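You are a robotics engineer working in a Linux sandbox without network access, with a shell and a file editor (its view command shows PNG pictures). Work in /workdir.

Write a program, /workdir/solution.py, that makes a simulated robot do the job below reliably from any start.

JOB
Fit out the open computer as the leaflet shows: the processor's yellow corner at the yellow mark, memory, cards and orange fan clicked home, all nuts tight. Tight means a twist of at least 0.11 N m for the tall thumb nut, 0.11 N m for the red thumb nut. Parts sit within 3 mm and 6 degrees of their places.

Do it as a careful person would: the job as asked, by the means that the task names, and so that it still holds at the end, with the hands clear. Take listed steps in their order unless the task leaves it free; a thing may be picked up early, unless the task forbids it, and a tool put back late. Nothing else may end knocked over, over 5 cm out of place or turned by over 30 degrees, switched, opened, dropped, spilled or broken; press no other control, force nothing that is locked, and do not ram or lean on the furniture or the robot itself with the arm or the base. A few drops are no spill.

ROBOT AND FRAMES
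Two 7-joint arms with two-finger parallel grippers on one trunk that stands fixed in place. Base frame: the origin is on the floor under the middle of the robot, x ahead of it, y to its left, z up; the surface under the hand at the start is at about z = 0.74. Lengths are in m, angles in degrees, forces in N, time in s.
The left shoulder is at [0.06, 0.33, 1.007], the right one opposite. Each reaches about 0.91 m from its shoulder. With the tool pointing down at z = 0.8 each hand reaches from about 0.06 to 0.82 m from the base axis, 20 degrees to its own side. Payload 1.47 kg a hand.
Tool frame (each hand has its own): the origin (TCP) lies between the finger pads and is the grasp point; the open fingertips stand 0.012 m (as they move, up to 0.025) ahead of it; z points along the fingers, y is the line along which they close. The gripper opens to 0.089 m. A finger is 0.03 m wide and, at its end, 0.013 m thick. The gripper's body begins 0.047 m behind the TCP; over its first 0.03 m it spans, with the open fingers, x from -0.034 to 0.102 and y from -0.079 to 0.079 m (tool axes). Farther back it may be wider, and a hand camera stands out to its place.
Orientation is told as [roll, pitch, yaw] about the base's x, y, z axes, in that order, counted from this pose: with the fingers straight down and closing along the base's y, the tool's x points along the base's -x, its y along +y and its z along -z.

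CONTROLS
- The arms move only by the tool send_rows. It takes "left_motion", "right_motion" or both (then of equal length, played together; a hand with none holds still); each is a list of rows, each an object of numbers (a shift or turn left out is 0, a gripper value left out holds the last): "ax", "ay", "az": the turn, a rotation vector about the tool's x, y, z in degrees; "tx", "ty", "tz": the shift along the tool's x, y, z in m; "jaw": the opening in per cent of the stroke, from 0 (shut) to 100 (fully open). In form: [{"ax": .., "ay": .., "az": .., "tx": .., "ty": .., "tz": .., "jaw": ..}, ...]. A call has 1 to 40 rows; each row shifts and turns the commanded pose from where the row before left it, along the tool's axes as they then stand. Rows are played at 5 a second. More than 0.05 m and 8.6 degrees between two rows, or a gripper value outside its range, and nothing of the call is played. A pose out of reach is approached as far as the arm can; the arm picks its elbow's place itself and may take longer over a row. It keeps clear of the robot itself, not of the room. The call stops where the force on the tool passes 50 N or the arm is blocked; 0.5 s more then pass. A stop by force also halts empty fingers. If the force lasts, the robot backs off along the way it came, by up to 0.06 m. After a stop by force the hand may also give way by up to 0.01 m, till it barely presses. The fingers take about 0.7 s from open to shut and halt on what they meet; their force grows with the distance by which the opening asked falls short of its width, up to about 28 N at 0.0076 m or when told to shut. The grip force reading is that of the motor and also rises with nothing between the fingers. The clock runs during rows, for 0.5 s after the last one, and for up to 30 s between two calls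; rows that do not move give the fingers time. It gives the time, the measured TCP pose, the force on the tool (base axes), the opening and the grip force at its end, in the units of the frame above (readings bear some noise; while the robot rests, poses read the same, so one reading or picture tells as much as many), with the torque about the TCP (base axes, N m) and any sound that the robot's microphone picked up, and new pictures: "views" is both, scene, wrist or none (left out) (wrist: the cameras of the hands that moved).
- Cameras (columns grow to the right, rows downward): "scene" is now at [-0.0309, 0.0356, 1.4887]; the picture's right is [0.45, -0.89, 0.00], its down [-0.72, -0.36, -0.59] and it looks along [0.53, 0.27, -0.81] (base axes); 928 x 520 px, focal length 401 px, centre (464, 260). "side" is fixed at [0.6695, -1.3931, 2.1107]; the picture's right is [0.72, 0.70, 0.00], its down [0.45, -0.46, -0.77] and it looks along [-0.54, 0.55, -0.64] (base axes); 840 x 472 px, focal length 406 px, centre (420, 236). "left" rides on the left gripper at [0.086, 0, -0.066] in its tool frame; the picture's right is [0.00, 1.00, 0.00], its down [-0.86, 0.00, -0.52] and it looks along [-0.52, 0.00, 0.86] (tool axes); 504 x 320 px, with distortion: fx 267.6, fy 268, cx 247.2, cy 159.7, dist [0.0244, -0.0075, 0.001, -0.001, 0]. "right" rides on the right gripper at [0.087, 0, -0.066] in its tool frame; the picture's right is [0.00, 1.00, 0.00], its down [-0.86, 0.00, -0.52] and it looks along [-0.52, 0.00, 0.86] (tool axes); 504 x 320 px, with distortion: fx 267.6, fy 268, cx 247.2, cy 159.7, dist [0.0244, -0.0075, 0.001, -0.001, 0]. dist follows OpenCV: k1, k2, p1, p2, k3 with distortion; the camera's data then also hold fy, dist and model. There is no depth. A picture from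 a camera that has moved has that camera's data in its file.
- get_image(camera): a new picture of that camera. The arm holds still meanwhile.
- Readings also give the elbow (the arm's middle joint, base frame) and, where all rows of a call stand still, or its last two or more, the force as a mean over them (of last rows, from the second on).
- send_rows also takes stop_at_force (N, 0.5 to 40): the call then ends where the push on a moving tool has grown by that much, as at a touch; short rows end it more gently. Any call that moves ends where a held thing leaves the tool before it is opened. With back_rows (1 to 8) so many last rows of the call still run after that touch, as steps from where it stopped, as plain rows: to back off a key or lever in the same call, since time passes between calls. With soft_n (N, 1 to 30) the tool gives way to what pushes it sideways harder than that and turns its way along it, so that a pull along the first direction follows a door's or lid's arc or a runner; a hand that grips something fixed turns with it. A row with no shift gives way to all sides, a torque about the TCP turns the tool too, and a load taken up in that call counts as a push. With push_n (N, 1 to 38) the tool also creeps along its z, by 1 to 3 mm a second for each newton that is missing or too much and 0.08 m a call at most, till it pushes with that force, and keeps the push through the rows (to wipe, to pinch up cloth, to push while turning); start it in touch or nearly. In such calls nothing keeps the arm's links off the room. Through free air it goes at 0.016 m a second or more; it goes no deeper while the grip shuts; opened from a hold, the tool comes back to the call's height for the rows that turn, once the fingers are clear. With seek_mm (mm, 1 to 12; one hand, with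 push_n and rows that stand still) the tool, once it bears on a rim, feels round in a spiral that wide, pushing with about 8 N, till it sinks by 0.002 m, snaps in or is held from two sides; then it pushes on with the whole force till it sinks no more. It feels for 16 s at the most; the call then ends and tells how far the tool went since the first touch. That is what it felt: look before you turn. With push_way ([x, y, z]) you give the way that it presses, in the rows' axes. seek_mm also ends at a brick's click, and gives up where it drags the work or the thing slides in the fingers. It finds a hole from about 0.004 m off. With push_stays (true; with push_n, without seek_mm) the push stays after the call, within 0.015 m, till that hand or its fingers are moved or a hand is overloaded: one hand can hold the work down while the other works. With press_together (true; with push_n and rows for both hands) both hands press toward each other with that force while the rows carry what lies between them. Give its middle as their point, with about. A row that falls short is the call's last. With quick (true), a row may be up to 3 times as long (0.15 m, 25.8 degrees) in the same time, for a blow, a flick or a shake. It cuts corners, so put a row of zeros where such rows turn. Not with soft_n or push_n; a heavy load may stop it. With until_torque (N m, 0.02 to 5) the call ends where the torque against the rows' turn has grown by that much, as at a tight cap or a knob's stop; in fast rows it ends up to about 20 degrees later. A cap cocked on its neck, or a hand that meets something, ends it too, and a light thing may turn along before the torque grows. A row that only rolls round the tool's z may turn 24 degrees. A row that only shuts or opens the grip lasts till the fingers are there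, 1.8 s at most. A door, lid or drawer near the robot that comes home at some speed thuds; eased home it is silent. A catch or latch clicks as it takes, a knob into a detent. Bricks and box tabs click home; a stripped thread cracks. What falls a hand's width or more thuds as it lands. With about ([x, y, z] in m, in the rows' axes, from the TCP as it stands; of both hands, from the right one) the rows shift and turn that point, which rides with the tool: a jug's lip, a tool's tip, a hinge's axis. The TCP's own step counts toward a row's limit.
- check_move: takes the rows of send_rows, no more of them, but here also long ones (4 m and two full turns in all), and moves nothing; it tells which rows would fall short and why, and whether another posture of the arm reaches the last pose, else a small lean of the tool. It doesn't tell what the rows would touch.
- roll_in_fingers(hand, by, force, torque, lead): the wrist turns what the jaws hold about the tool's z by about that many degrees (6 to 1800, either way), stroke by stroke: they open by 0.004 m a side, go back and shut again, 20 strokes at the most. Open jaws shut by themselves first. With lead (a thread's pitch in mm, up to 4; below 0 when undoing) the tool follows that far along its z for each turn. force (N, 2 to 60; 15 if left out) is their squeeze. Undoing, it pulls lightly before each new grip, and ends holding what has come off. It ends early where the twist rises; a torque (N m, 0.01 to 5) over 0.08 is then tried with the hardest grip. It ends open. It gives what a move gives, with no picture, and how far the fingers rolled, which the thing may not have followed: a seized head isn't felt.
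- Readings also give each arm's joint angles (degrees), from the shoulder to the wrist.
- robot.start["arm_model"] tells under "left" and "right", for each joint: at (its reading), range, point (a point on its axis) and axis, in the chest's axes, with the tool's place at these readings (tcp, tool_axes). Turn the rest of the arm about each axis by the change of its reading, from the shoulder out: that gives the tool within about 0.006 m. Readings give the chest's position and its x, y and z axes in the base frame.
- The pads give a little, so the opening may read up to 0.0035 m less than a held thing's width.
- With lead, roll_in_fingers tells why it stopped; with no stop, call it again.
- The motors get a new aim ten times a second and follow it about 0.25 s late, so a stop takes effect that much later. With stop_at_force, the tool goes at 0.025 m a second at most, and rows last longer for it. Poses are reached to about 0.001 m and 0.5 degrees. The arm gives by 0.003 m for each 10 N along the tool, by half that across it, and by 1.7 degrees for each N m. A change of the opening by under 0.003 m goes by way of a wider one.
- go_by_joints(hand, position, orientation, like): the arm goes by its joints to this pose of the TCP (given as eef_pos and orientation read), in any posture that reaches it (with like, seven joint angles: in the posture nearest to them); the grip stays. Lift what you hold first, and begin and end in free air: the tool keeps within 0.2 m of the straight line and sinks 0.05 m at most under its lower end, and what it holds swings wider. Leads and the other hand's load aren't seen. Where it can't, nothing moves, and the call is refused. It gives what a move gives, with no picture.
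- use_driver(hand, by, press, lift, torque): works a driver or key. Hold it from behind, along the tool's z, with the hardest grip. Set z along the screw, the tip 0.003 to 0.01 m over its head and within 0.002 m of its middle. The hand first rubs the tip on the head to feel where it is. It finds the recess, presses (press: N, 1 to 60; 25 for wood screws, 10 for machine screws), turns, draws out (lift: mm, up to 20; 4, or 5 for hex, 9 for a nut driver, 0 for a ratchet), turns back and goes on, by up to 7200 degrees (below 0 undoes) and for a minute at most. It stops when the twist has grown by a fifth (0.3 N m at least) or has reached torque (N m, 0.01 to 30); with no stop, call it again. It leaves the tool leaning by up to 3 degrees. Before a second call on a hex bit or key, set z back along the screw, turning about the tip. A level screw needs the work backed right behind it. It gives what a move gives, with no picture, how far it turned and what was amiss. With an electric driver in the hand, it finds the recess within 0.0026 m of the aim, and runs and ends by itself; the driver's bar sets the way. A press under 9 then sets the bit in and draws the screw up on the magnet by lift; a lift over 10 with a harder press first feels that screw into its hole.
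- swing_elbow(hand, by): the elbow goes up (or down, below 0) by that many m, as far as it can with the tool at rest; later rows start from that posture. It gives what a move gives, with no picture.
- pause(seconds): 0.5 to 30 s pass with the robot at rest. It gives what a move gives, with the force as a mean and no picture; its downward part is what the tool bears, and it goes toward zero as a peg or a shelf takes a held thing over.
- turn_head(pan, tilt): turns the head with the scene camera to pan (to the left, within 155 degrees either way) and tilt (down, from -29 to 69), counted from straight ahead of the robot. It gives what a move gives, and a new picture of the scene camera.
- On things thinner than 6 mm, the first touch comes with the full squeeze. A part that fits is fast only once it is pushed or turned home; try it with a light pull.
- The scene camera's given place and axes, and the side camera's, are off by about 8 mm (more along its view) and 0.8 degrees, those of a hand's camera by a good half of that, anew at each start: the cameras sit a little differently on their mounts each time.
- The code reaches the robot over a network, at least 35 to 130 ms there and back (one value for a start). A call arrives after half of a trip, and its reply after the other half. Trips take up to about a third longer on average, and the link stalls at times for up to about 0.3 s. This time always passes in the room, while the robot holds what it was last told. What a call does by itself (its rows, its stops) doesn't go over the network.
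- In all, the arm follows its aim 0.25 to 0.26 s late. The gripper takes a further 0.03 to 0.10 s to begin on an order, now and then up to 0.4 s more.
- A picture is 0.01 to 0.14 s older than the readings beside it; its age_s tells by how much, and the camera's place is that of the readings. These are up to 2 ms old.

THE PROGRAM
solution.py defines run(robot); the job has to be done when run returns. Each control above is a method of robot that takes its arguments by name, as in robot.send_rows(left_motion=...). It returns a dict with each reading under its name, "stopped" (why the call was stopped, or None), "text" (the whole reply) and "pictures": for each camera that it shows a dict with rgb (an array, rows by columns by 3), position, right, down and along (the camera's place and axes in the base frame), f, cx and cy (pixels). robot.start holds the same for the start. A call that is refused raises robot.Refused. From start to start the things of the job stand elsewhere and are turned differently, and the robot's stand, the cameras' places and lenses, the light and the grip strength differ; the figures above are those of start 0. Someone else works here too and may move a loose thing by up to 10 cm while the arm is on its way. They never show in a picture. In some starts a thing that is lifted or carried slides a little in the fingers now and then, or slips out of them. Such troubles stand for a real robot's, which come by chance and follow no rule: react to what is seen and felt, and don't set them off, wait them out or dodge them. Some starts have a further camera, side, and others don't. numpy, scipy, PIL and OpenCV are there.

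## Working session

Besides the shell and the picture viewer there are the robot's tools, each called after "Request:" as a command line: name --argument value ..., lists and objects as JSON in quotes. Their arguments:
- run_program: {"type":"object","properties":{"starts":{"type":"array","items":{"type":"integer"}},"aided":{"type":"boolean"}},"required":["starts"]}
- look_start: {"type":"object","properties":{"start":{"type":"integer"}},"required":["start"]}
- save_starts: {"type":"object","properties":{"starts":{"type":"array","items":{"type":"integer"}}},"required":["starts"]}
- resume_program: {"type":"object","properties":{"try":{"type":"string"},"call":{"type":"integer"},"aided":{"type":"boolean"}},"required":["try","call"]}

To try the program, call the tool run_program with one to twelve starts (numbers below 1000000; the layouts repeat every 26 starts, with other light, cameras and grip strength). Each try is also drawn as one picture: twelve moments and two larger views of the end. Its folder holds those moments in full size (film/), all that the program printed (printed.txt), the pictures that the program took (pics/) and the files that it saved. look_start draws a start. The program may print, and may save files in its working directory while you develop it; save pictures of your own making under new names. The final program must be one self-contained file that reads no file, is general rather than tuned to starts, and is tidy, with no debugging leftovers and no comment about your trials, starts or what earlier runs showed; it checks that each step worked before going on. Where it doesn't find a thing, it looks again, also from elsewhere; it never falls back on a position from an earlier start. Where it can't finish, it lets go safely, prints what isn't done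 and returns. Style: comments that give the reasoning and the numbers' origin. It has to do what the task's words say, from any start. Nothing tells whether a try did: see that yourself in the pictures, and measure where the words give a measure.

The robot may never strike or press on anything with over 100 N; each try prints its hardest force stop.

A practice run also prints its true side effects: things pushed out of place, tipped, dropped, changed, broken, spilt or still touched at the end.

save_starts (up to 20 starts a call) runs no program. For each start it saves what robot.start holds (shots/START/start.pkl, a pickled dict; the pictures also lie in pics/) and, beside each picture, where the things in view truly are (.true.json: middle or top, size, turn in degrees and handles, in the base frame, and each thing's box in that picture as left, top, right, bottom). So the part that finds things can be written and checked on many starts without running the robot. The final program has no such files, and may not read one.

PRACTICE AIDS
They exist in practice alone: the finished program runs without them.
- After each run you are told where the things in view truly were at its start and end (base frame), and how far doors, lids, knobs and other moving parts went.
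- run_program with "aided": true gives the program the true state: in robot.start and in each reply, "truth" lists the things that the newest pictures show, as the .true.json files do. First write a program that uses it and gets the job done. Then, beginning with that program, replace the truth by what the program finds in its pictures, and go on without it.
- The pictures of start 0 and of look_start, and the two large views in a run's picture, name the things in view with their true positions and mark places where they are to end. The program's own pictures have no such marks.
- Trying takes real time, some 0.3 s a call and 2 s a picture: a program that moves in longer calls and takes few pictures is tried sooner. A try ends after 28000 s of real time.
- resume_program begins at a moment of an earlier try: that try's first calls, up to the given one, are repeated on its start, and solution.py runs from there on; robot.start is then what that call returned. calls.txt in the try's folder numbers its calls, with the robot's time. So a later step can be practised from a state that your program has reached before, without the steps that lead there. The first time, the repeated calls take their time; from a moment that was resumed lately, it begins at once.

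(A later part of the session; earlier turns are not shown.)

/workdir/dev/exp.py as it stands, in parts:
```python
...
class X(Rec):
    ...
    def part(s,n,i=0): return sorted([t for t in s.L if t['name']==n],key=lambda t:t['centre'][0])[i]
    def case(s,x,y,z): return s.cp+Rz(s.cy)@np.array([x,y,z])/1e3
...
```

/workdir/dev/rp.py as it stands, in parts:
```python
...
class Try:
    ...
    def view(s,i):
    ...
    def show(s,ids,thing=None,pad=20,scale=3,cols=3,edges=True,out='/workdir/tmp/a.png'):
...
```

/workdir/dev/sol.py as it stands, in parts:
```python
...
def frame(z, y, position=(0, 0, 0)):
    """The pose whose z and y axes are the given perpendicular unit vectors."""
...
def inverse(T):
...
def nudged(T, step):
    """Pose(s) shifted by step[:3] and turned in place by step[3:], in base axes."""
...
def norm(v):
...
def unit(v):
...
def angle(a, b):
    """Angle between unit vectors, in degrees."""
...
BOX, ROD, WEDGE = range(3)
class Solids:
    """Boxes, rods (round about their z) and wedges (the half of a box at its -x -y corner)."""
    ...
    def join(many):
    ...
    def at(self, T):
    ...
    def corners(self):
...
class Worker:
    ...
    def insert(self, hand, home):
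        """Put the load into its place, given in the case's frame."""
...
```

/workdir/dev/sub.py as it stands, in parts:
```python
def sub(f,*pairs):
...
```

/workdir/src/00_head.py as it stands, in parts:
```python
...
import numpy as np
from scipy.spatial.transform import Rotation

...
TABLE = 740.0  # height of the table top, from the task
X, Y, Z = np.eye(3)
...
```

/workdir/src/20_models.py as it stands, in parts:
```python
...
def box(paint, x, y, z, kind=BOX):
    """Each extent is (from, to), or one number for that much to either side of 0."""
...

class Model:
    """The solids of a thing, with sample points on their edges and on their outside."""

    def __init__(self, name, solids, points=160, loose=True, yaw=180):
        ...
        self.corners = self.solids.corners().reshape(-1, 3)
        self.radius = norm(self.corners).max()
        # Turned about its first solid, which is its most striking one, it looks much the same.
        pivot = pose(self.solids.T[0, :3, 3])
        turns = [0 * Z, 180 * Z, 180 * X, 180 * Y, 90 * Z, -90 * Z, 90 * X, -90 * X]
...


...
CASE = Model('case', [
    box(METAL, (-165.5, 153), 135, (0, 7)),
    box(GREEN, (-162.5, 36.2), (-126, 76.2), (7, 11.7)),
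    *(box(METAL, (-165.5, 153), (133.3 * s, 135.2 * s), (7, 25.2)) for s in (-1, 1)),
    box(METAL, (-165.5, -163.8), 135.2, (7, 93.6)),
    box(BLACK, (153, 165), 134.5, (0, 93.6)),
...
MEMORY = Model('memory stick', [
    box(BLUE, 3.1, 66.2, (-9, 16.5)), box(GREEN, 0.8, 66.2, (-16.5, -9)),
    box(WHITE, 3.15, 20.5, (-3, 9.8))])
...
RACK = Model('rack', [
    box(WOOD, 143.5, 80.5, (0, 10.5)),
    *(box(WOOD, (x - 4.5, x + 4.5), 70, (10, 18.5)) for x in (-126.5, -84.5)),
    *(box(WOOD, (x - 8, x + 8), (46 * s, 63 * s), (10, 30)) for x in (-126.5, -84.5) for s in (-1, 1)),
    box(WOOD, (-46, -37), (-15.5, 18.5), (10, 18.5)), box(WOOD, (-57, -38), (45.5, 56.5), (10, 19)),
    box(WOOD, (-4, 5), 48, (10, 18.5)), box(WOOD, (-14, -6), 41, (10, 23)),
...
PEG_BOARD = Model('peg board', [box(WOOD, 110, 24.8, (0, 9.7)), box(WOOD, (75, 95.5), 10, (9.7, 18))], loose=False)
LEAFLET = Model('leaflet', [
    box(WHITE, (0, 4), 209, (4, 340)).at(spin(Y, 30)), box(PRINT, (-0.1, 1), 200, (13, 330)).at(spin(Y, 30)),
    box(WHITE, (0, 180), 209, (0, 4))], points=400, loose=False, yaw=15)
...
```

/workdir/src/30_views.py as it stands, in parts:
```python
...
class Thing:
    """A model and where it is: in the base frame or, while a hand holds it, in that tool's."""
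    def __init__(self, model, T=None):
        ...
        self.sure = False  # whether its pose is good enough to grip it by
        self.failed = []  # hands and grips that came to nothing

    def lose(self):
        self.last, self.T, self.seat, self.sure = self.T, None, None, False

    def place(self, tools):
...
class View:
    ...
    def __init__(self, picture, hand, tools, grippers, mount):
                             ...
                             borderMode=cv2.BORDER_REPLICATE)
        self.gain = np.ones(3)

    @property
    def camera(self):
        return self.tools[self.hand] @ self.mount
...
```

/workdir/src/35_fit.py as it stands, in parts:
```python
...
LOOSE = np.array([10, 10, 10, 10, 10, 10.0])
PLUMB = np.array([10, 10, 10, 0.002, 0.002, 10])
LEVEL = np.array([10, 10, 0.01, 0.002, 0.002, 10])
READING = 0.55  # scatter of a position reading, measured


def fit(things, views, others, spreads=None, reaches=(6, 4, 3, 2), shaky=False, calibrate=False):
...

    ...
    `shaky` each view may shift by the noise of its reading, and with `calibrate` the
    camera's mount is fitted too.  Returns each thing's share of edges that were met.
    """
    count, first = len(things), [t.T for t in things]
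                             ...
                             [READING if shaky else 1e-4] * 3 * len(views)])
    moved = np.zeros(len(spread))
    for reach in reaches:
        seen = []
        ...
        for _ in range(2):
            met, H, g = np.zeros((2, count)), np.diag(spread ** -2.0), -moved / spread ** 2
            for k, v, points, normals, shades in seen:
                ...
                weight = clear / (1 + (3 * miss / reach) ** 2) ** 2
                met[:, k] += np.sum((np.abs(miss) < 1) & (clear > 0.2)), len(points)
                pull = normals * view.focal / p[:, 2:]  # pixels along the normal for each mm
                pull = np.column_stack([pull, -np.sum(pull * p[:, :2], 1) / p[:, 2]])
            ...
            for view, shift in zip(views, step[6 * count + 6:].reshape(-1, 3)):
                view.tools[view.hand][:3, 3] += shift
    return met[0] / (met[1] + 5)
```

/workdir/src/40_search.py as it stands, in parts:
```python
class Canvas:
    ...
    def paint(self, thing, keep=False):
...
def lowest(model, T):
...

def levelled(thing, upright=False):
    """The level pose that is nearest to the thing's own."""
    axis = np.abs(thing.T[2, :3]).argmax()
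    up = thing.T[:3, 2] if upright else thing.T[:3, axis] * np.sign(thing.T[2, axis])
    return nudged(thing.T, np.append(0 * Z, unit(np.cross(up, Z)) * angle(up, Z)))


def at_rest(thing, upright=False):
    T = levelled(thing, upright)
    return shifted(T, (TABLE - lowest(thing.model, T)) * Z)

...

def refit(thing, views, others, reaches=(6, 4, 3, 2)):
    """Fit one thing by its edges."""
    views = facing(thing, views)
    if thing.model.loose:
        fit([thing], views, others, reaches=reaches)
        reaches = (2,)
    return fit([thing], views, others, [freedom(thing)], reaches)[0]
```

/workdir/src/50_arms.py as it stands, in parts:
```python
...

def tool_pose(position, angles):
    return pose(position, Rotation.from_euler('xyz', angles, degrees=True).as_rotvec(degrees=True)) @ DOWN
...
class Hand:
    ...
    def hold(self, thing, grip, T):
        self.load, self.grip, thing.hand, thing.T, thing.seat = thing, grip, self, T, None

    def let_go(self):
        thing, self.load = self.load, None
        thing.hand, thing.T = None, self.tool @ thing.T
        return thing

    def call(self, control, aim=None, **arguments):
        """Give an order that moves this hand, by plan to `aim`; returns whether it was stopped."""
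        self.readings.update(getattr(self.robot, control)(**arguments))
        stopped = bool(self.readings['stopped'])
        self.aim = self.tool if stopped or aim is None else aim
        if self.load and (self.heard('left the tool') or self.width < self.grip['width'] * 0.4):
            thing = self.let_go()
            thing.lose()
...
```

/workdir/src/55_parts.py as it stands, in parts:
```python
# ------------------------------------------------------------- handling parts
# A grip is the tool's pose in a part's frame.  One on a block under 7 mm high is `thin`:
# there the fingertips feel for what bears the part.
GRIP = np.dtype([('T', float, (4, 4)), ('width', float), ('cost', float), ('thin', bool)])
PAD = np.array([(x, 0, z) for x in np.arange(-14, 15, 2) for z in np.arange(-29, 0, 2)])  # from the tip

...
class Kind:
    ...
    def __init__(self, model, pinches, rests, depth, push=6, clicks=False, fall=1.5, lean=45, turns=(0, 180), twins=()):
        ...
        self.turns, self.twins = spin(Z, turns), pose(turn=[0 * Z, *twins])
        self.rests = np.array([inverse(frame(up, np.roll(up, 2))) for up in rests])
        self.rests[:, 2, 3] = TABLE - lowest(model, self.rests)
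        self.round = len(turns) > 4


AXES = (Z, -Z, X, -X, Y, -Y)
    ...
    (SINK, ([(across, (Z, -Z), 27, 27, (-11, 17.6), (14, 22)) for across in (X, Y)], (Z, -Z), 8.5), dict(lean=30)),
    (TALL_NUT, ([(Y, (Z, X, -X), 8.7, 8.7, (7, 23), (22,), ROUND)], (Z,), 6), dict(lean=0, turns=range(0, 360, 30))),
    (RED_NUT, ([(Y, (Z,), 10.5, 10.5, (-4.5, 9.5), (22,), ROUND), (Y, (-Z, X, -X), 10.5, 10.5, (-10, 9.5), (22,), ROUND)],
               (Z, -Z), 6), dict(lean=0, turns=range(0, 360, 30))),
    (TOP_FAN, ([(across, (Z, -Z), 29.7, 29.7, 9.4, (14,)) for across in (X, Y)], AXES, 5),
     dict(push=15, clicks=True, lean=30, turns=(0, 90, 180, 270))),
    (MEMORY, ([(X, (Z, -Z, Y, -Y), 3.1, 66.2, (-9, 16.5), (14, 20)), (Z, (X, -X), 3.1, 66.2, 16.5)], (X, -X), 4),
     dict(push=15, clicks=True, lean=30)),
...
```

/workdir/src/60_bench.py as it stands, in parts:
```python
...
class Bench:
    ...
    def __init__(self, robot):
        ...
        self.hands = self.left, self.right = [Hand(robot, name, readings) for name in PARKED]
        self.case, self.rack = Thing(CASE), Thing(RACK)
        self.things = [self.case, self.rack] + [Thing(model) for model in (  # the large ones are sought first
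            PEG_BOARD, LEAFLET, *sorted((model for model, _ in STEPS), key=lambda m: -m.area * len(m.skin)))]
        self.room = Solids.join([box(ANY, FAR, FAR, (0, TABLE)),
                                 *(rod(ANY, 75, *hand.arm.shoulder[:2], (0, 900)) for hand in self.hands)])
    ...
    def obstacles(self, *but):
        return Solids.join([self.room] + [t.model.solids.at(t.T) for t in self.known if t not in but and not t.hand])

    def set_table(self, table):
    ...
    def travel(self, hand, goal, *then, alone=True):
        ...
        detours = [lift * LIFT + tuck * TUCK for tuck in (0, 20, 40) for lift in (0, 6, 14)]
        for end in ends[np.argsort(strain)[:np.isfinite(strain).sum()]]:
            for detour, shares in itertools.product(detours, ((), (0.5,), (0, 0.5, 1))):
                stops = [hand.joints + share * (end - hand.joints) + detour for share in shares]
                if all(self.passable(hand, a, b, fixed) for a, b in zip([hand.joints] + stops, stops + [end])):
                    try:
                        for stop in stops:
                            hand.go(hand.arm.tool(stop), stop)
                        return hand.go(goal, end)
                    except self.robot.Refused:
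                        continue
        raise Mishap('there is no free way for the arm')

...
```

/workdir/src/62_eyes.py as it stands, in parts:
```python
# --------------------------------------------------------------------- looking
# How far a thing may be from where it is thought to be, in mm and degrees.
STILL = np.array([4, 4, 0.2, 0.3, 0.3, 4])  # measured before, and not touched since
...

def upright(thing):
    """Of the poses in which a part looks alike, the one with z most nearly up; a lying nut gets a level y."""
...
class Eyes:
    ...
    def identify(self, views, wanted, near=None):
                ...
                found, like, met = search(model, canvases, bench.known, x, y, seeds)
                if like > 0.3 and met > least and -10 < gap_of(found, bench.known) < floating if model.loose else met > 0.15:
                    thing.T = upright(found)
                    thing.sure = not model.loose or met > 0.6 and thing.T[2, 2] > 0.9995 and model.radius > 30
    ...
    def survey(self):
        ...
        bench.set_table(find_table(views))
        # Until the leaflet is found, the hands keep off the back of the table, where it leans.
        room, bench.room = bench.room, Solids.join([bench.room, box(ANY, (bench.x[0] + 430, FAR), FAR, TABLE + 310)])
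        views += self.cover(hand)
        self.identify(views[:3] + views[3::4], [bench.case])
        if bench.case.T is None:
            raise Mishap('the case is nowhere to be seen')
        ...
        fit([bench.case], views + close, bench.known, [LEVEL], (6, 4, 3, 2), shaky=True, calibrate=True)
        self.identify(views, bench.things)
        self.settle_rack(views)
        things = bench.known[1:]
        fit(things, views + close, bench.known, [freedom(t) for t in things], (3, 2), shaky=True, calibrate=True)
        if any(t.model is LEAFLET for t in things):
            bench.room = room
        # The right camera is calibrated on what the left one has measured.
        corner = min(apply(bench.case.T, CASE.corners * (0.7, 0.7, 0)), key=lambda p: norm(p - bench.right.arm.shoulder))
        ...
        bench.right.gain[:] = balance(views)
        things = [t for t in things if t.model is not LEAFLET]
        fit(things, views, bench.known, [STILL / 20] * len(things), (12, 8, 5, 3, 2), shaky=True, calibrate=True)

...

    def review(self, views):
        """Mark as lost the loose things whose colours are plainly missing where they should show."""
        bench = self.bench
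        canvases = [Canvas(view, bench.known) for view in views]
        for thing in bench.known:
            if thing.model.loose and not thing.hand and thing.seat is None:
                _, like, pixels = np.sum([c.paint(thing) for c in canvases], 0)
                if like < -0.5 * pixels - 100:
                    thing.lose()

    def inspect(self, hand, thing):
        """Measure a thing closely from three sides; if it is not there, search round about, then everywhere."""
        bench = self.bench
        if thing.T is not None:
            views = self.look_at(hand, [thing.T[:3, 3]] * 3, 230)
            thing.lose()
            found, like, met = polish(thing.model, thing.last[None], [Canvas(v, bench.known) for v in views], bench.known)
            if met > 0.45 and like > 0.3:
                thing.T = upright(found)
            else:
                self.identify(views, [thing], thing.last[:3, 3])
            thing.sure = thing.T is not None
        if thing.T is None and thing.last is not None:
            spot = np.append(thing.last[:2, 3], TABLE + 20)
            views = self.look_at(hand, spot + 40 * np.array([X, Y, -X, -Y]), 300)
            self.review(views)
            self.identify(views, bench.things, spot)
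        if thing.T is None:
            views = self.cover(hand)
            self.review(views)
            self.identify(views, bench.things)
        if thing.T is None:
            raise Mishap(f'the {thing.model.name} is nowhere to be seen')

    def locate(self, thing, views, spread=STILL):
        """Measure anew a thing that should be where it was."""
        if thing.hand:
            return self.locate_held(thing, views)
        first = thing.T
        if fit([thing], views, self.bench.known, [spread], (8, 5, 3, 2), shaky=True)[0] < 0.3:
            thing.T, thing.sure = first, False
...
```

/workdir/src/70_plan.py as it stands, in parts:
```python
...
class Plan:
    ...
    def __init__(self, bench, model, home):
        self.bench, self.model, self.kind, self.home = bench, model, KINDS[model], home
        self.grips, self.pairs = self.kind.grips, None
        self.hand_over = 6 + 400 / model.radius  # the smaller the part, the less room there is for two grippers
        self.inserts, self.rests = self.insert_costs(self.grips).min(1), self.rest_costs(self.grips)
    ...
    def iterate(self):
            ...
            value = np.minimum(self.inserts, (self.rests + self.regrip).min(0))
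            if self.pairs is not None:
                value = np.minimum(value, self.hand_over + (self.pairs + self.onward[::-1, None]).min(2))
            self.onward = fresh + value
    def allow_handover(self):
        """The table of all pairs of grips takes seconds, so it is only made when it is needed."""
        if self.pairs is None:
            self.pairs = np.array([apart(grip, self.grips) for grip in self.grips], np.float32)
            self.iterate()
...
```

View /workdir/tmp/a.png

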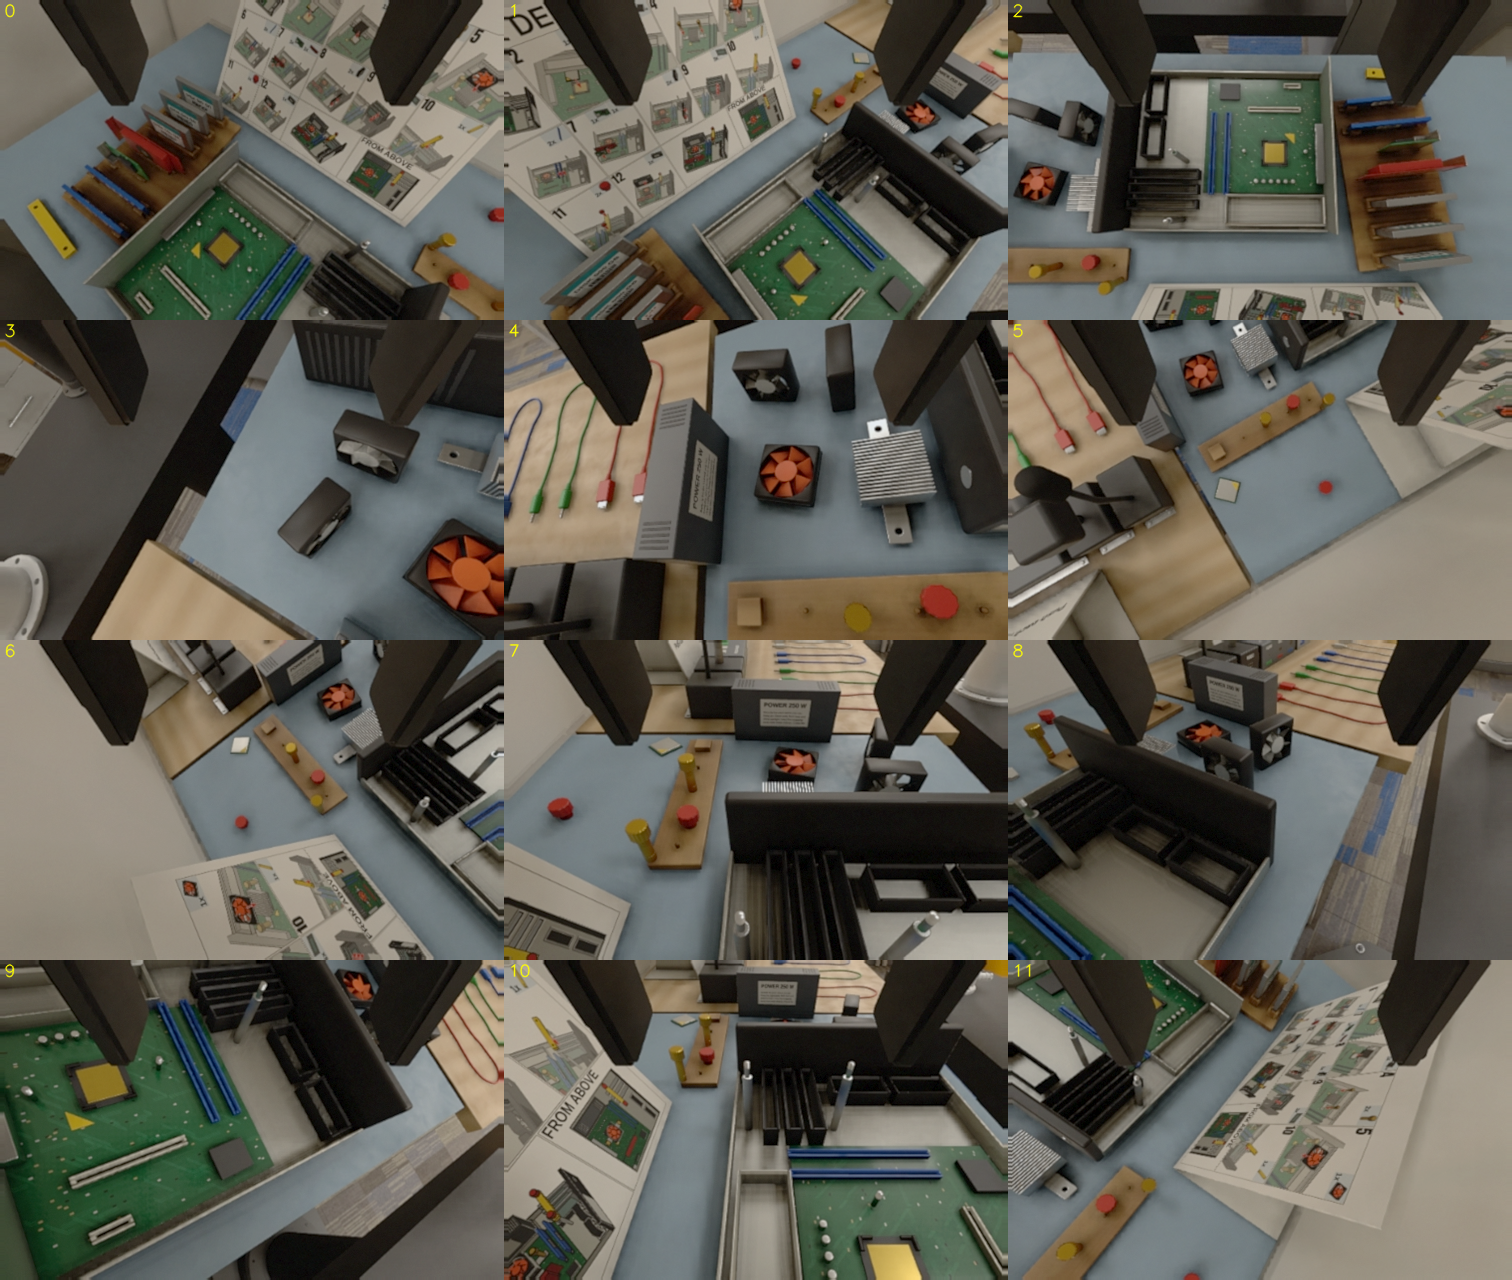

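```bash
cd /workdir && cat dev/sub.py && cat > tmp/e.py <<'E'
import sys; sys.path.insert(0,'dev')
from sub import sub
sub('src/00_head.py', "from scipy.spatial.transform import Rotation", "from scipy.spatial import ConvexHull\nfrom scipy.spatial.transform import Rotation")
sub('src/20_models.py', '''class Model:
''', '''def resting_sides(solids, edge_points):
    """The directions that may point up on a table: faces of the hull with the centre of mass over them."""
    hull = ConvexHull(np.vstack([edge_points, *solids[solids.kind != ROD].corners()])).equations
    centre = np.average(solids.T[:, :3, 3], 0, solids.half.prod(1))
    feet = centre - (hull[:, :3] @ centre + hull[:, 3])[:, None] * hull[:, :3]
    return -hull[(feet @ hull[:, :3].T + hull[:, 3]).max(1) < 1e-3, :3]


class Model:
''', '''        self.radius = norm(self.corners).max()
''', '''        self.radius = norm(self.corners).max()
        self.ups = resting_sides(self.solids, self.edge_point) if loose else Z[None]
''')
sub('src/30_views.py', '''        self.failed = []  # hands and grips that came to nothing

    def lose(self):
        self.last, self.T, self.seat, self.sure = self.T, None, None, False
''', '''        self.views = []  # the close views by which it was last measured
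        self.failed = []  # hands and grips that came to nothing

    def lose(self):
        self.last, self.T, self.seat, self.sure, self.views = self.T, None, None, False, []
''', '''        self.gain = np.ones(3)

''', '''        self.gain = np.ones(3)
        self.shift = np.zeros(3)  # what fits have added to the tool's position as it was read

''')
sub('src/35_fit.py', '''READING = 0.55  # scatter of a position reading, measured
''', '''READING = 0.4  # scatter of a view's position: the mean of two readings that scatter by 0.55
''', '''Returns each thing's share of edges that were met.
''', '''Returns the share of edge points that were met, and their number.
''', '''    moved = np.zeros(len(spread))
''', '''    moved = np.concatenate([np.zeros(6 * count + 6), *(view.shift * shaky for view in views)])
''', "met, H, g = np.zeros((2, count)), np.diag", "met, H, g = np.zeros(2), np.diag",
'''                met[:, k] += np.sum((np.abs(miss) < 1) & (clear > 0.2)), len(points)
''', '''                # Met is within the 0.7 pixels that an edge is found to and the 0.25 mm that a model is good to.
                met += np.sum((np.abs(miss) < 0.7 + 0.25 * view.focal[0] / p[:, 2]) & (clear > 0.2)), len(points)
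''', '''                view.tools[view.hand][:3, 3] += shift
    return met[0] / (met[1] + 5)
''', '''                view.tools[view.hand][:3, 3] += shift
                view.shift += shift
    return met[0] / (met[1] + 5), met[1]


def best_fit(thing, views, others, options, reaches=(6, 4, 3, 2), shaky=False):
    """Fit the thing from each option of pose, spread and favour; returns the share of edges met.

    The freer a fit, the more edges it meets by chance, so their number is weighed by the favour.
    """
    results = []
    for thing.T, spread, favour in options:
        share, count = fit([thing], views, others, [spread], reaches, shaky)
        results.append((favour * share * (count + 5), share, thing.T))
    _, share, thing.T = max(results, key=lambda result: result[0])
    return share
''')
sub('src/40_search.py', '''def levelled(thing, upright=False):
    """The level pose that is nearest to the thing's own."""
    axis = np.abs(thing.T[2, :3]).argmax()
    up = thing.T[:3, 2] if upright else thing.T[:3, axis] * np.sign(thing.T[2, axis])
    return nudged(thing.T, np.append(0 * Z, unit(np.cross(up, Z)) * angle(up, Z)))


def at_rest(thing, upright=False):
    T = levelled(thing, upright)
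''', '''def levelled(thing, ups=SIDES_UP[:, 2, :3]):
    """The pose nearest to the thing's own in which one of these directions of it points up."""
    up = thing.T[:3, :3] @ ups[np.argmax(ups @ thing.T[2, :3])]
    return nudged(thing.T, np.append(0 * Z, unit(np.cross(up, Z)) * angle(up, Z)))


def at_rest(thing, upright=False):
    T = levelled(thing, Z[None] if upright else thing.model.ups)
''', '''def refit(thing, views, others, reaches=(6, 4, 3, 2)):
    """Fit one thing by its edges."""
    views = facing(thing, views)
    if thing.model.loose:
        fit([thing], views, others, reaches=reaches)
        reaches = (2,)
    return fit([thing], views, others, [freedom(thing)], reaches)[0]
''', '''def refit(thing, views, others):
    """Fit one thing by its edges; the search leaves a large one some 15 pixels off."""
    views = facing(thing, views)
    if not thing.model.loose:
        return fit([thing], views, others, [freedom(thing)], (16, 10, 6, 4, 2))[0]
    fit([thing], views, others)
    return fit([thing], views, others, [freedom(thing)], (2,))[0]


def settle(thing, views, others):
    """Fit a thing to close views: at rest on the table, or level, unless these plainly fit worse."""
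    rest, level = at_rest(thing), levelled(thing)
    borne = gap_of(thing, [t for t in others if t.model.name != 'table']) < 3  # else nothing could hold it up
    options = [(T, spread, favour) for T, spread, favour in (
        (rest, LEVEL, 1.1 if borne else 1.6), (level, PLUMB, 1.08), (thing.T, LOOSE, 1)) if stray(thing, T) < 9]
    return best_fit(thing, views, others, options, (4, 3, 2), shaky=True)
''')
sub('src/50_arms.py', '''def tool_pose(position, angles):''', '''class Refusal(Mishap):
    """The robot would not take an order, and nothing moved."""


def tool_pose(position, angles):''', '''        self.readings.update(getattr(self.robot, control)(**arguments))
''', '''        try:
            self.readings.update(getattr(self.robot, control)(**arguments))
        except self.robot.Refused as reason:
            raise Refusal(f'the robot refused: {reason}') from reason
''', "        self.load, self.grip, thing.hand, thing.T, thing.seat = thing, grip, self, T, None\n",
"        self.load, self.grip = thing, grip\n        thing.hand, thing.T, thing.seat, thing.views = self, T, None, []\n",
"        thing.hand, thing.T = None, self.tool @ thing.T\n", "        thing.hand, thing.T, thing.sure = None, self.tool @ thing.T, False\n")
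sub('src/55_parts.py', '''# A grip is the tool's pose in a part's frame.  One on a block under 7 mm high is `thin`:
# there the fingertips feel for what bears the part.
GRIP = np.dtype([('T', float, (4, 4)), ('width', float), ('cost', float), ('thin', bool)])
''', '''# A grip is the tool's pose in a part's frame.  One on a block under 7 mm high is `thin`:
# there the fingertips feel for what bears the part.
GRIP = np.dtype([('T', float, (4, 4)), ('width', float), ('cost', float), ('thin', bool)])
''', '''        self.rests = np.array([inverse(frame(up, np.roll(up, 2))) for up in rests])
''', '''        self.rests = np.array([at_rest(Thing(model, inverse(frame(up, np.roll(up, 2))))) for up in rests])
''', '''        self.rests[:, 2, 3] = TABLE - lowest(model, self.rests)
        self.round = len(turns) > 4
''', '''        self.round = len(turns) > 4
        self.pairs = None  # the cost of a handover from each grip to each other one, once it is needed
''', "ROUND)], (Z,), 6), dict(lean=0", "ROUND)], (Z, X), 6), dict(lean=0", "(Z, -Z), 6), dict(lean=0", "(Z, -Z, X), 6), dict(lean=0",
"(MEMORY, ([(X, (Z, -Z, Y, -Y), 3.1, 66.2, (-9, 16.5), (14, 20)), (Z, (X, -X), 3.1, 66.2, 16.5)], (X, -X), 4),",
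"(MEMORY, ([(X, (Z,), 3.1, 42, (-9, 16.5), (14, 20)), (X, (-Z, Y, -Y), 3.1, 66.2, (-9, 16.5), (14, 20)),\n               (Z, (X, -X), 3.1, 66.2, 16.5)], (X, -X), 4),")
sub('src/60_bench.py', '''        for end in ends[np.argsort(strain)[:np.isfinite(strain).sum()]]:
            for detour, shares in itertools.product(detours, ((), (0.5,), (0, 0.5, 1))):
                stops = [hand.joints + share * (end - hand.joints) + detour for share in shares]
                if all(self.passable(hand, a, b, fixed) for a, b in zip([hand.joints] + stops, stops + [end])):
                    try:
                        for stop in stops:
                            hand.go(hand.arm.tool(stop), stop)
                        return hand.go(goal, end)
                    except self.robot.Refused:
                        continue
''', '''        routes = [(0, ())] + list(itertools.product(detours, ((0.5,), (0, 0.5, 1))))
        for end in ends[np.argsort(strain)[:np.isfinite(strain).sum()]]:
            for detour, shares in routes:
                stops = [hand.joints + share * (end - hand.joints) + detour for share in shares]
                if all(self.passable(hand, a, b, fixed) for a, b in zip([hand.joints] + stops, stops + [end])):
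                    try:
                        for stop in stops:
                            hand.go(hand.arm.tool(stop), stop)
                        return hand.go(goal, end)
                    except Refusal:
                        if len(stops) > 1:  # refused even from close by: it is the posture, not the way
                            break
''', '''        self.case, self.rack = Thing(CASE), Thing(RACK)
        self.things = [self.case, self.rack] + [Thing(model) for model in (  # the large ones are sought first
            PEG_BOARD, LEAFLET, *sorted((model for model, _ in STEPS), key=lambda m: -m.area * len(m.skin)))]
''', '''        self.case, self.leaflet, self.rack = Thing(CASE), Thing(LEAFLET), Thing(RACK)
        self.things = [self.case, self.leaflet, self.rack] + [Thing(model) for model in (  # the large ones are sought first
            PEG_BOARD, *sorted((model for model, _ in STEPS), key=lambda m: -m.area * len(m.skin)))]
''', '''        return Solids.join([self.room] + [t.model.solids.at(t.T) for t in self.known if t not in but and not t.hand])
''', '''        solids = [t.model.solids.at(t.T) for t in self.known if t not in but and not t.hand]
        if self.x is not None and self.leaflet.T is None:  # it leans somewhere at the back of the table
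            solids.append(box(ANY, (self.x[0] + 430, FAR), FAR, TABLE + 310))
        return Solids.join([self.room] + solids)
''')
sub('src/70_plan.py', "        self.grips, self.pairs = self.kind.grips, None\n", "        self.grips = self.kind.grips\n",
"            if self.pairs is not None:\n                value = np.minimum(value, self.hand_over + (self.pairs + ", "            if self.kind.pairs is not None:\n                value = np.minimum(value, self.hand_over + (self.kind.pairs + ",
"        if self.pairs is None:\n            self.pairs = np.array", "        if self.kind.pairs is None:\n            self.kind.pairs = np.array")
E
python tmp/e.py && python - <<'E'
import re
s=open('/workdir/src/62_eyes.py').read()
a=s.index("# How far a thing may be"); b=s.index("def upright(")
s=s[:a]+'''# How far a thing may be from where it is thought to be, in mm and degrees.  Neighbouring edge
# points err alike, so a spread that is to hold its own against them is a quarter of the true one.
STILL = np.array([4, 4, 0.2, 0.3, 0.3, 4])  # measured before, and not touched since
GRIPPED = np.array([0.2, 0.05, 0.2, 0.1, 0.5, 0.1])  # in the tool's axes, as the fingers shut on it
SLID = np.array([1.5, 0.1, 3, 0.3, 5, 0.3])  # the pads fix all but two slides and a swing
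SLIDES = np.array([(x, 0, z, 0, swing, 0) for x, z, swing in (
    (0, 0, 0), (0, 6, 0), (0, 12, 0), (6, 0, 0), (-6, 0, 0), (0, 2, 10), (0, 2, -10))], float)
SEATED = np.array([0.5, 0.5, 0.05, 0.1, 0.1, 1])
DRIFT = np.array([1.5, 1.5, 0.01, 0.002, 0.002, 0.5])  # the case stands loose and creeps as parts go in


'''+s[b:]
s=s.replace('''                if like > 0.3 and met > least and -10 < gap_of(found, bench.known) < floating if model.loose else met > 0.15:
''','''                plausible = like > 0.3 * (met < 0.55) and -10 < gap_of(found, bench.known) < floating
                if plausible and met > least if model.loose else met > 0.15 or like > 0.8:
''')
s=s.replace('''        # Until the leaflet is found, the hands keep off the back of the table, where it leans.
        room, bench.room = bench.room, Solids.join([bench.room, box(ANY, (bench.x[0] + 430, FAR), FAR, TABLE + 310)])
        views += self.cover(hand)
        self.identify(views[:3] + views[3::4], [bench.case])
''','''        self.identify(views, [bench.leaflet])
        views += self.cover(hand)
        self.identify(views[:3] + views[3::4], [bench.case])
''').replace('''        if any(t.model is LEAFLET for t in things):
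            bench.room = room
''','').replace('''        self.identify(views, bench.things)
        self.settle_rack(views)
''','''        bench.leaflet.lose()
        self.identify(views, bench.things)
        self.settle_rack(views)
''').replace("        things = [t for t in things if t.model is not LEAFLET]\n","        things = [t for t in things if t is not bench.leaflet]\n")
a=s.index("    def review(")
s=s[:a]+'''    def review(self, views):
        """Mark as lost the things whose colours are plainly missing where they should show."""
        bench = self.bench
        canvases = [Canvas(view, bench.known) for view in views]
        for thing in bench.known:
            if (thing.model.loose or thing.model in (RACK, PEG_BOARD)) and not thing.hand and thing.seat is None:
                _, like, pixels = np.sum([c.paint(thing) for c in canvases], 0)
                if like < -0.5 * pixels - 100:
                    thing.lose()

    def measure(self, thing, views):
        """Fit a thing anew to close views; if it does not show in them where it was, it is lost."""
        bench = self.bench
        thing.lose()
        found, like, met = polish(thing.model, thing.last[None], [Canvas(v, bench.known) for v in views], bench.known)
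        if thing.model.loose:
            met = settle(found, views, bench.known)
        if met > 0.5 and like > 0 or met > 0.35 and like > 0.5:
            thing.T, thing.sure, thing.views = upright(found), True, views

    def inspect(self, hand, thing):
        """Measure a thing closely from three sides; if it is not there, search round about, then everywhere."""
        bench = self.bench
        views = []
        if thing.T is not None:
            views = self.look_at(hand, [thing.T[:3, 3]] * 3, 220)
            self.measure(thing, views)
        if thing.T is None and thing.last is not None:
            spot = np.append(thing.last[:2, 3], TABLE + 20)
            views += self.look_at(hand, spot + 40 * np.array([X, Y, -X, -Y]), 300)
            self.review(views)
            self.identify(views, bench.things, spot)
        if thing.T is None:
            views = self.cover(hand)
            self.review(views)
            self.identify(views, bench.things)
        if thing.T is None:
            raise Mishap(f'the {thing.model.name} is nowhere to be seen')

    def locate(self, thing, views):
        """Measure anew a thing that should be where it was; the newest view must show it there."""
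        bench, first = self.bench, thing.T
        if thing.hand:
            return self.locate_held(thing, views)
        spread = DRIFT if thing is bench.case else STILL
        share, count = fit([thing], views[-1:], bench.known, [spread], (8, 5, 3, 2))
        if share * count < 0.25 * count - (20 if thing is bench.case else 2):  # a load may hide nearly all of the case
            thing.T, thing.sure = first, False
            raise Mishap(f'the {thing.model.name} is not where it was')
        thing.T = first
        if thing.views and thing.model.loose:
            settle(thing, thing.views + views, bench.known)
        else:
            fit([thing], views, bench.known, [spread], (8, 5, 3, 2), shaky=True)
        bench.carry_seated()

    def locate_held(self, thing, views):
        """A held thing sits as it was gripped, unless it plainly fits better where it may have slid to."""
        first, known, reaches = thing.T, self.bench.known, (12, 8, 5, 3, 2)
        share = fit([thing], views, known, [GRIPPED], reaches, shaky=True)[0]
        if share < 0.6 or stray(thing, first) > 2.5:
            options = [(first, GRIPPED, 1.2)] + [(T, SLID, 1) for T in nudged(first, SLIDES)]
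            if best_fit(thing, views, known, options, reaches, shaky=True) < 0.25:
                thing.T = first

    def locate_seated(self, thing, views, home):
        """A part that was let go in its place is there, unless it plainly fits better otherwise."""
        bench = self.bench
        fit([bench.case], views, bench.known, [DRIFT], (8, 5, 3, 2), shaky=True)
        bench.carry_seated()
        T = bench.case.T @ home
        return best_fit(thing, views, bench.known, [(T, SEATED, 1.15), (T, LOOSE / 4, 1), (thing.T, LOOSE / 4, 1)])
'''
open('/workdir/src/62_eyes.py','w').write(s)
E
```

```text
def sub(f,*pairs):
    f='/workdir/'+f; s=open(f).read()
    for a,b in zip(pairs[::2],pairs[1::2]):
        assert a in s,(f,a); s=s.replace(a,b)
    open(f,'w').write(s)
```

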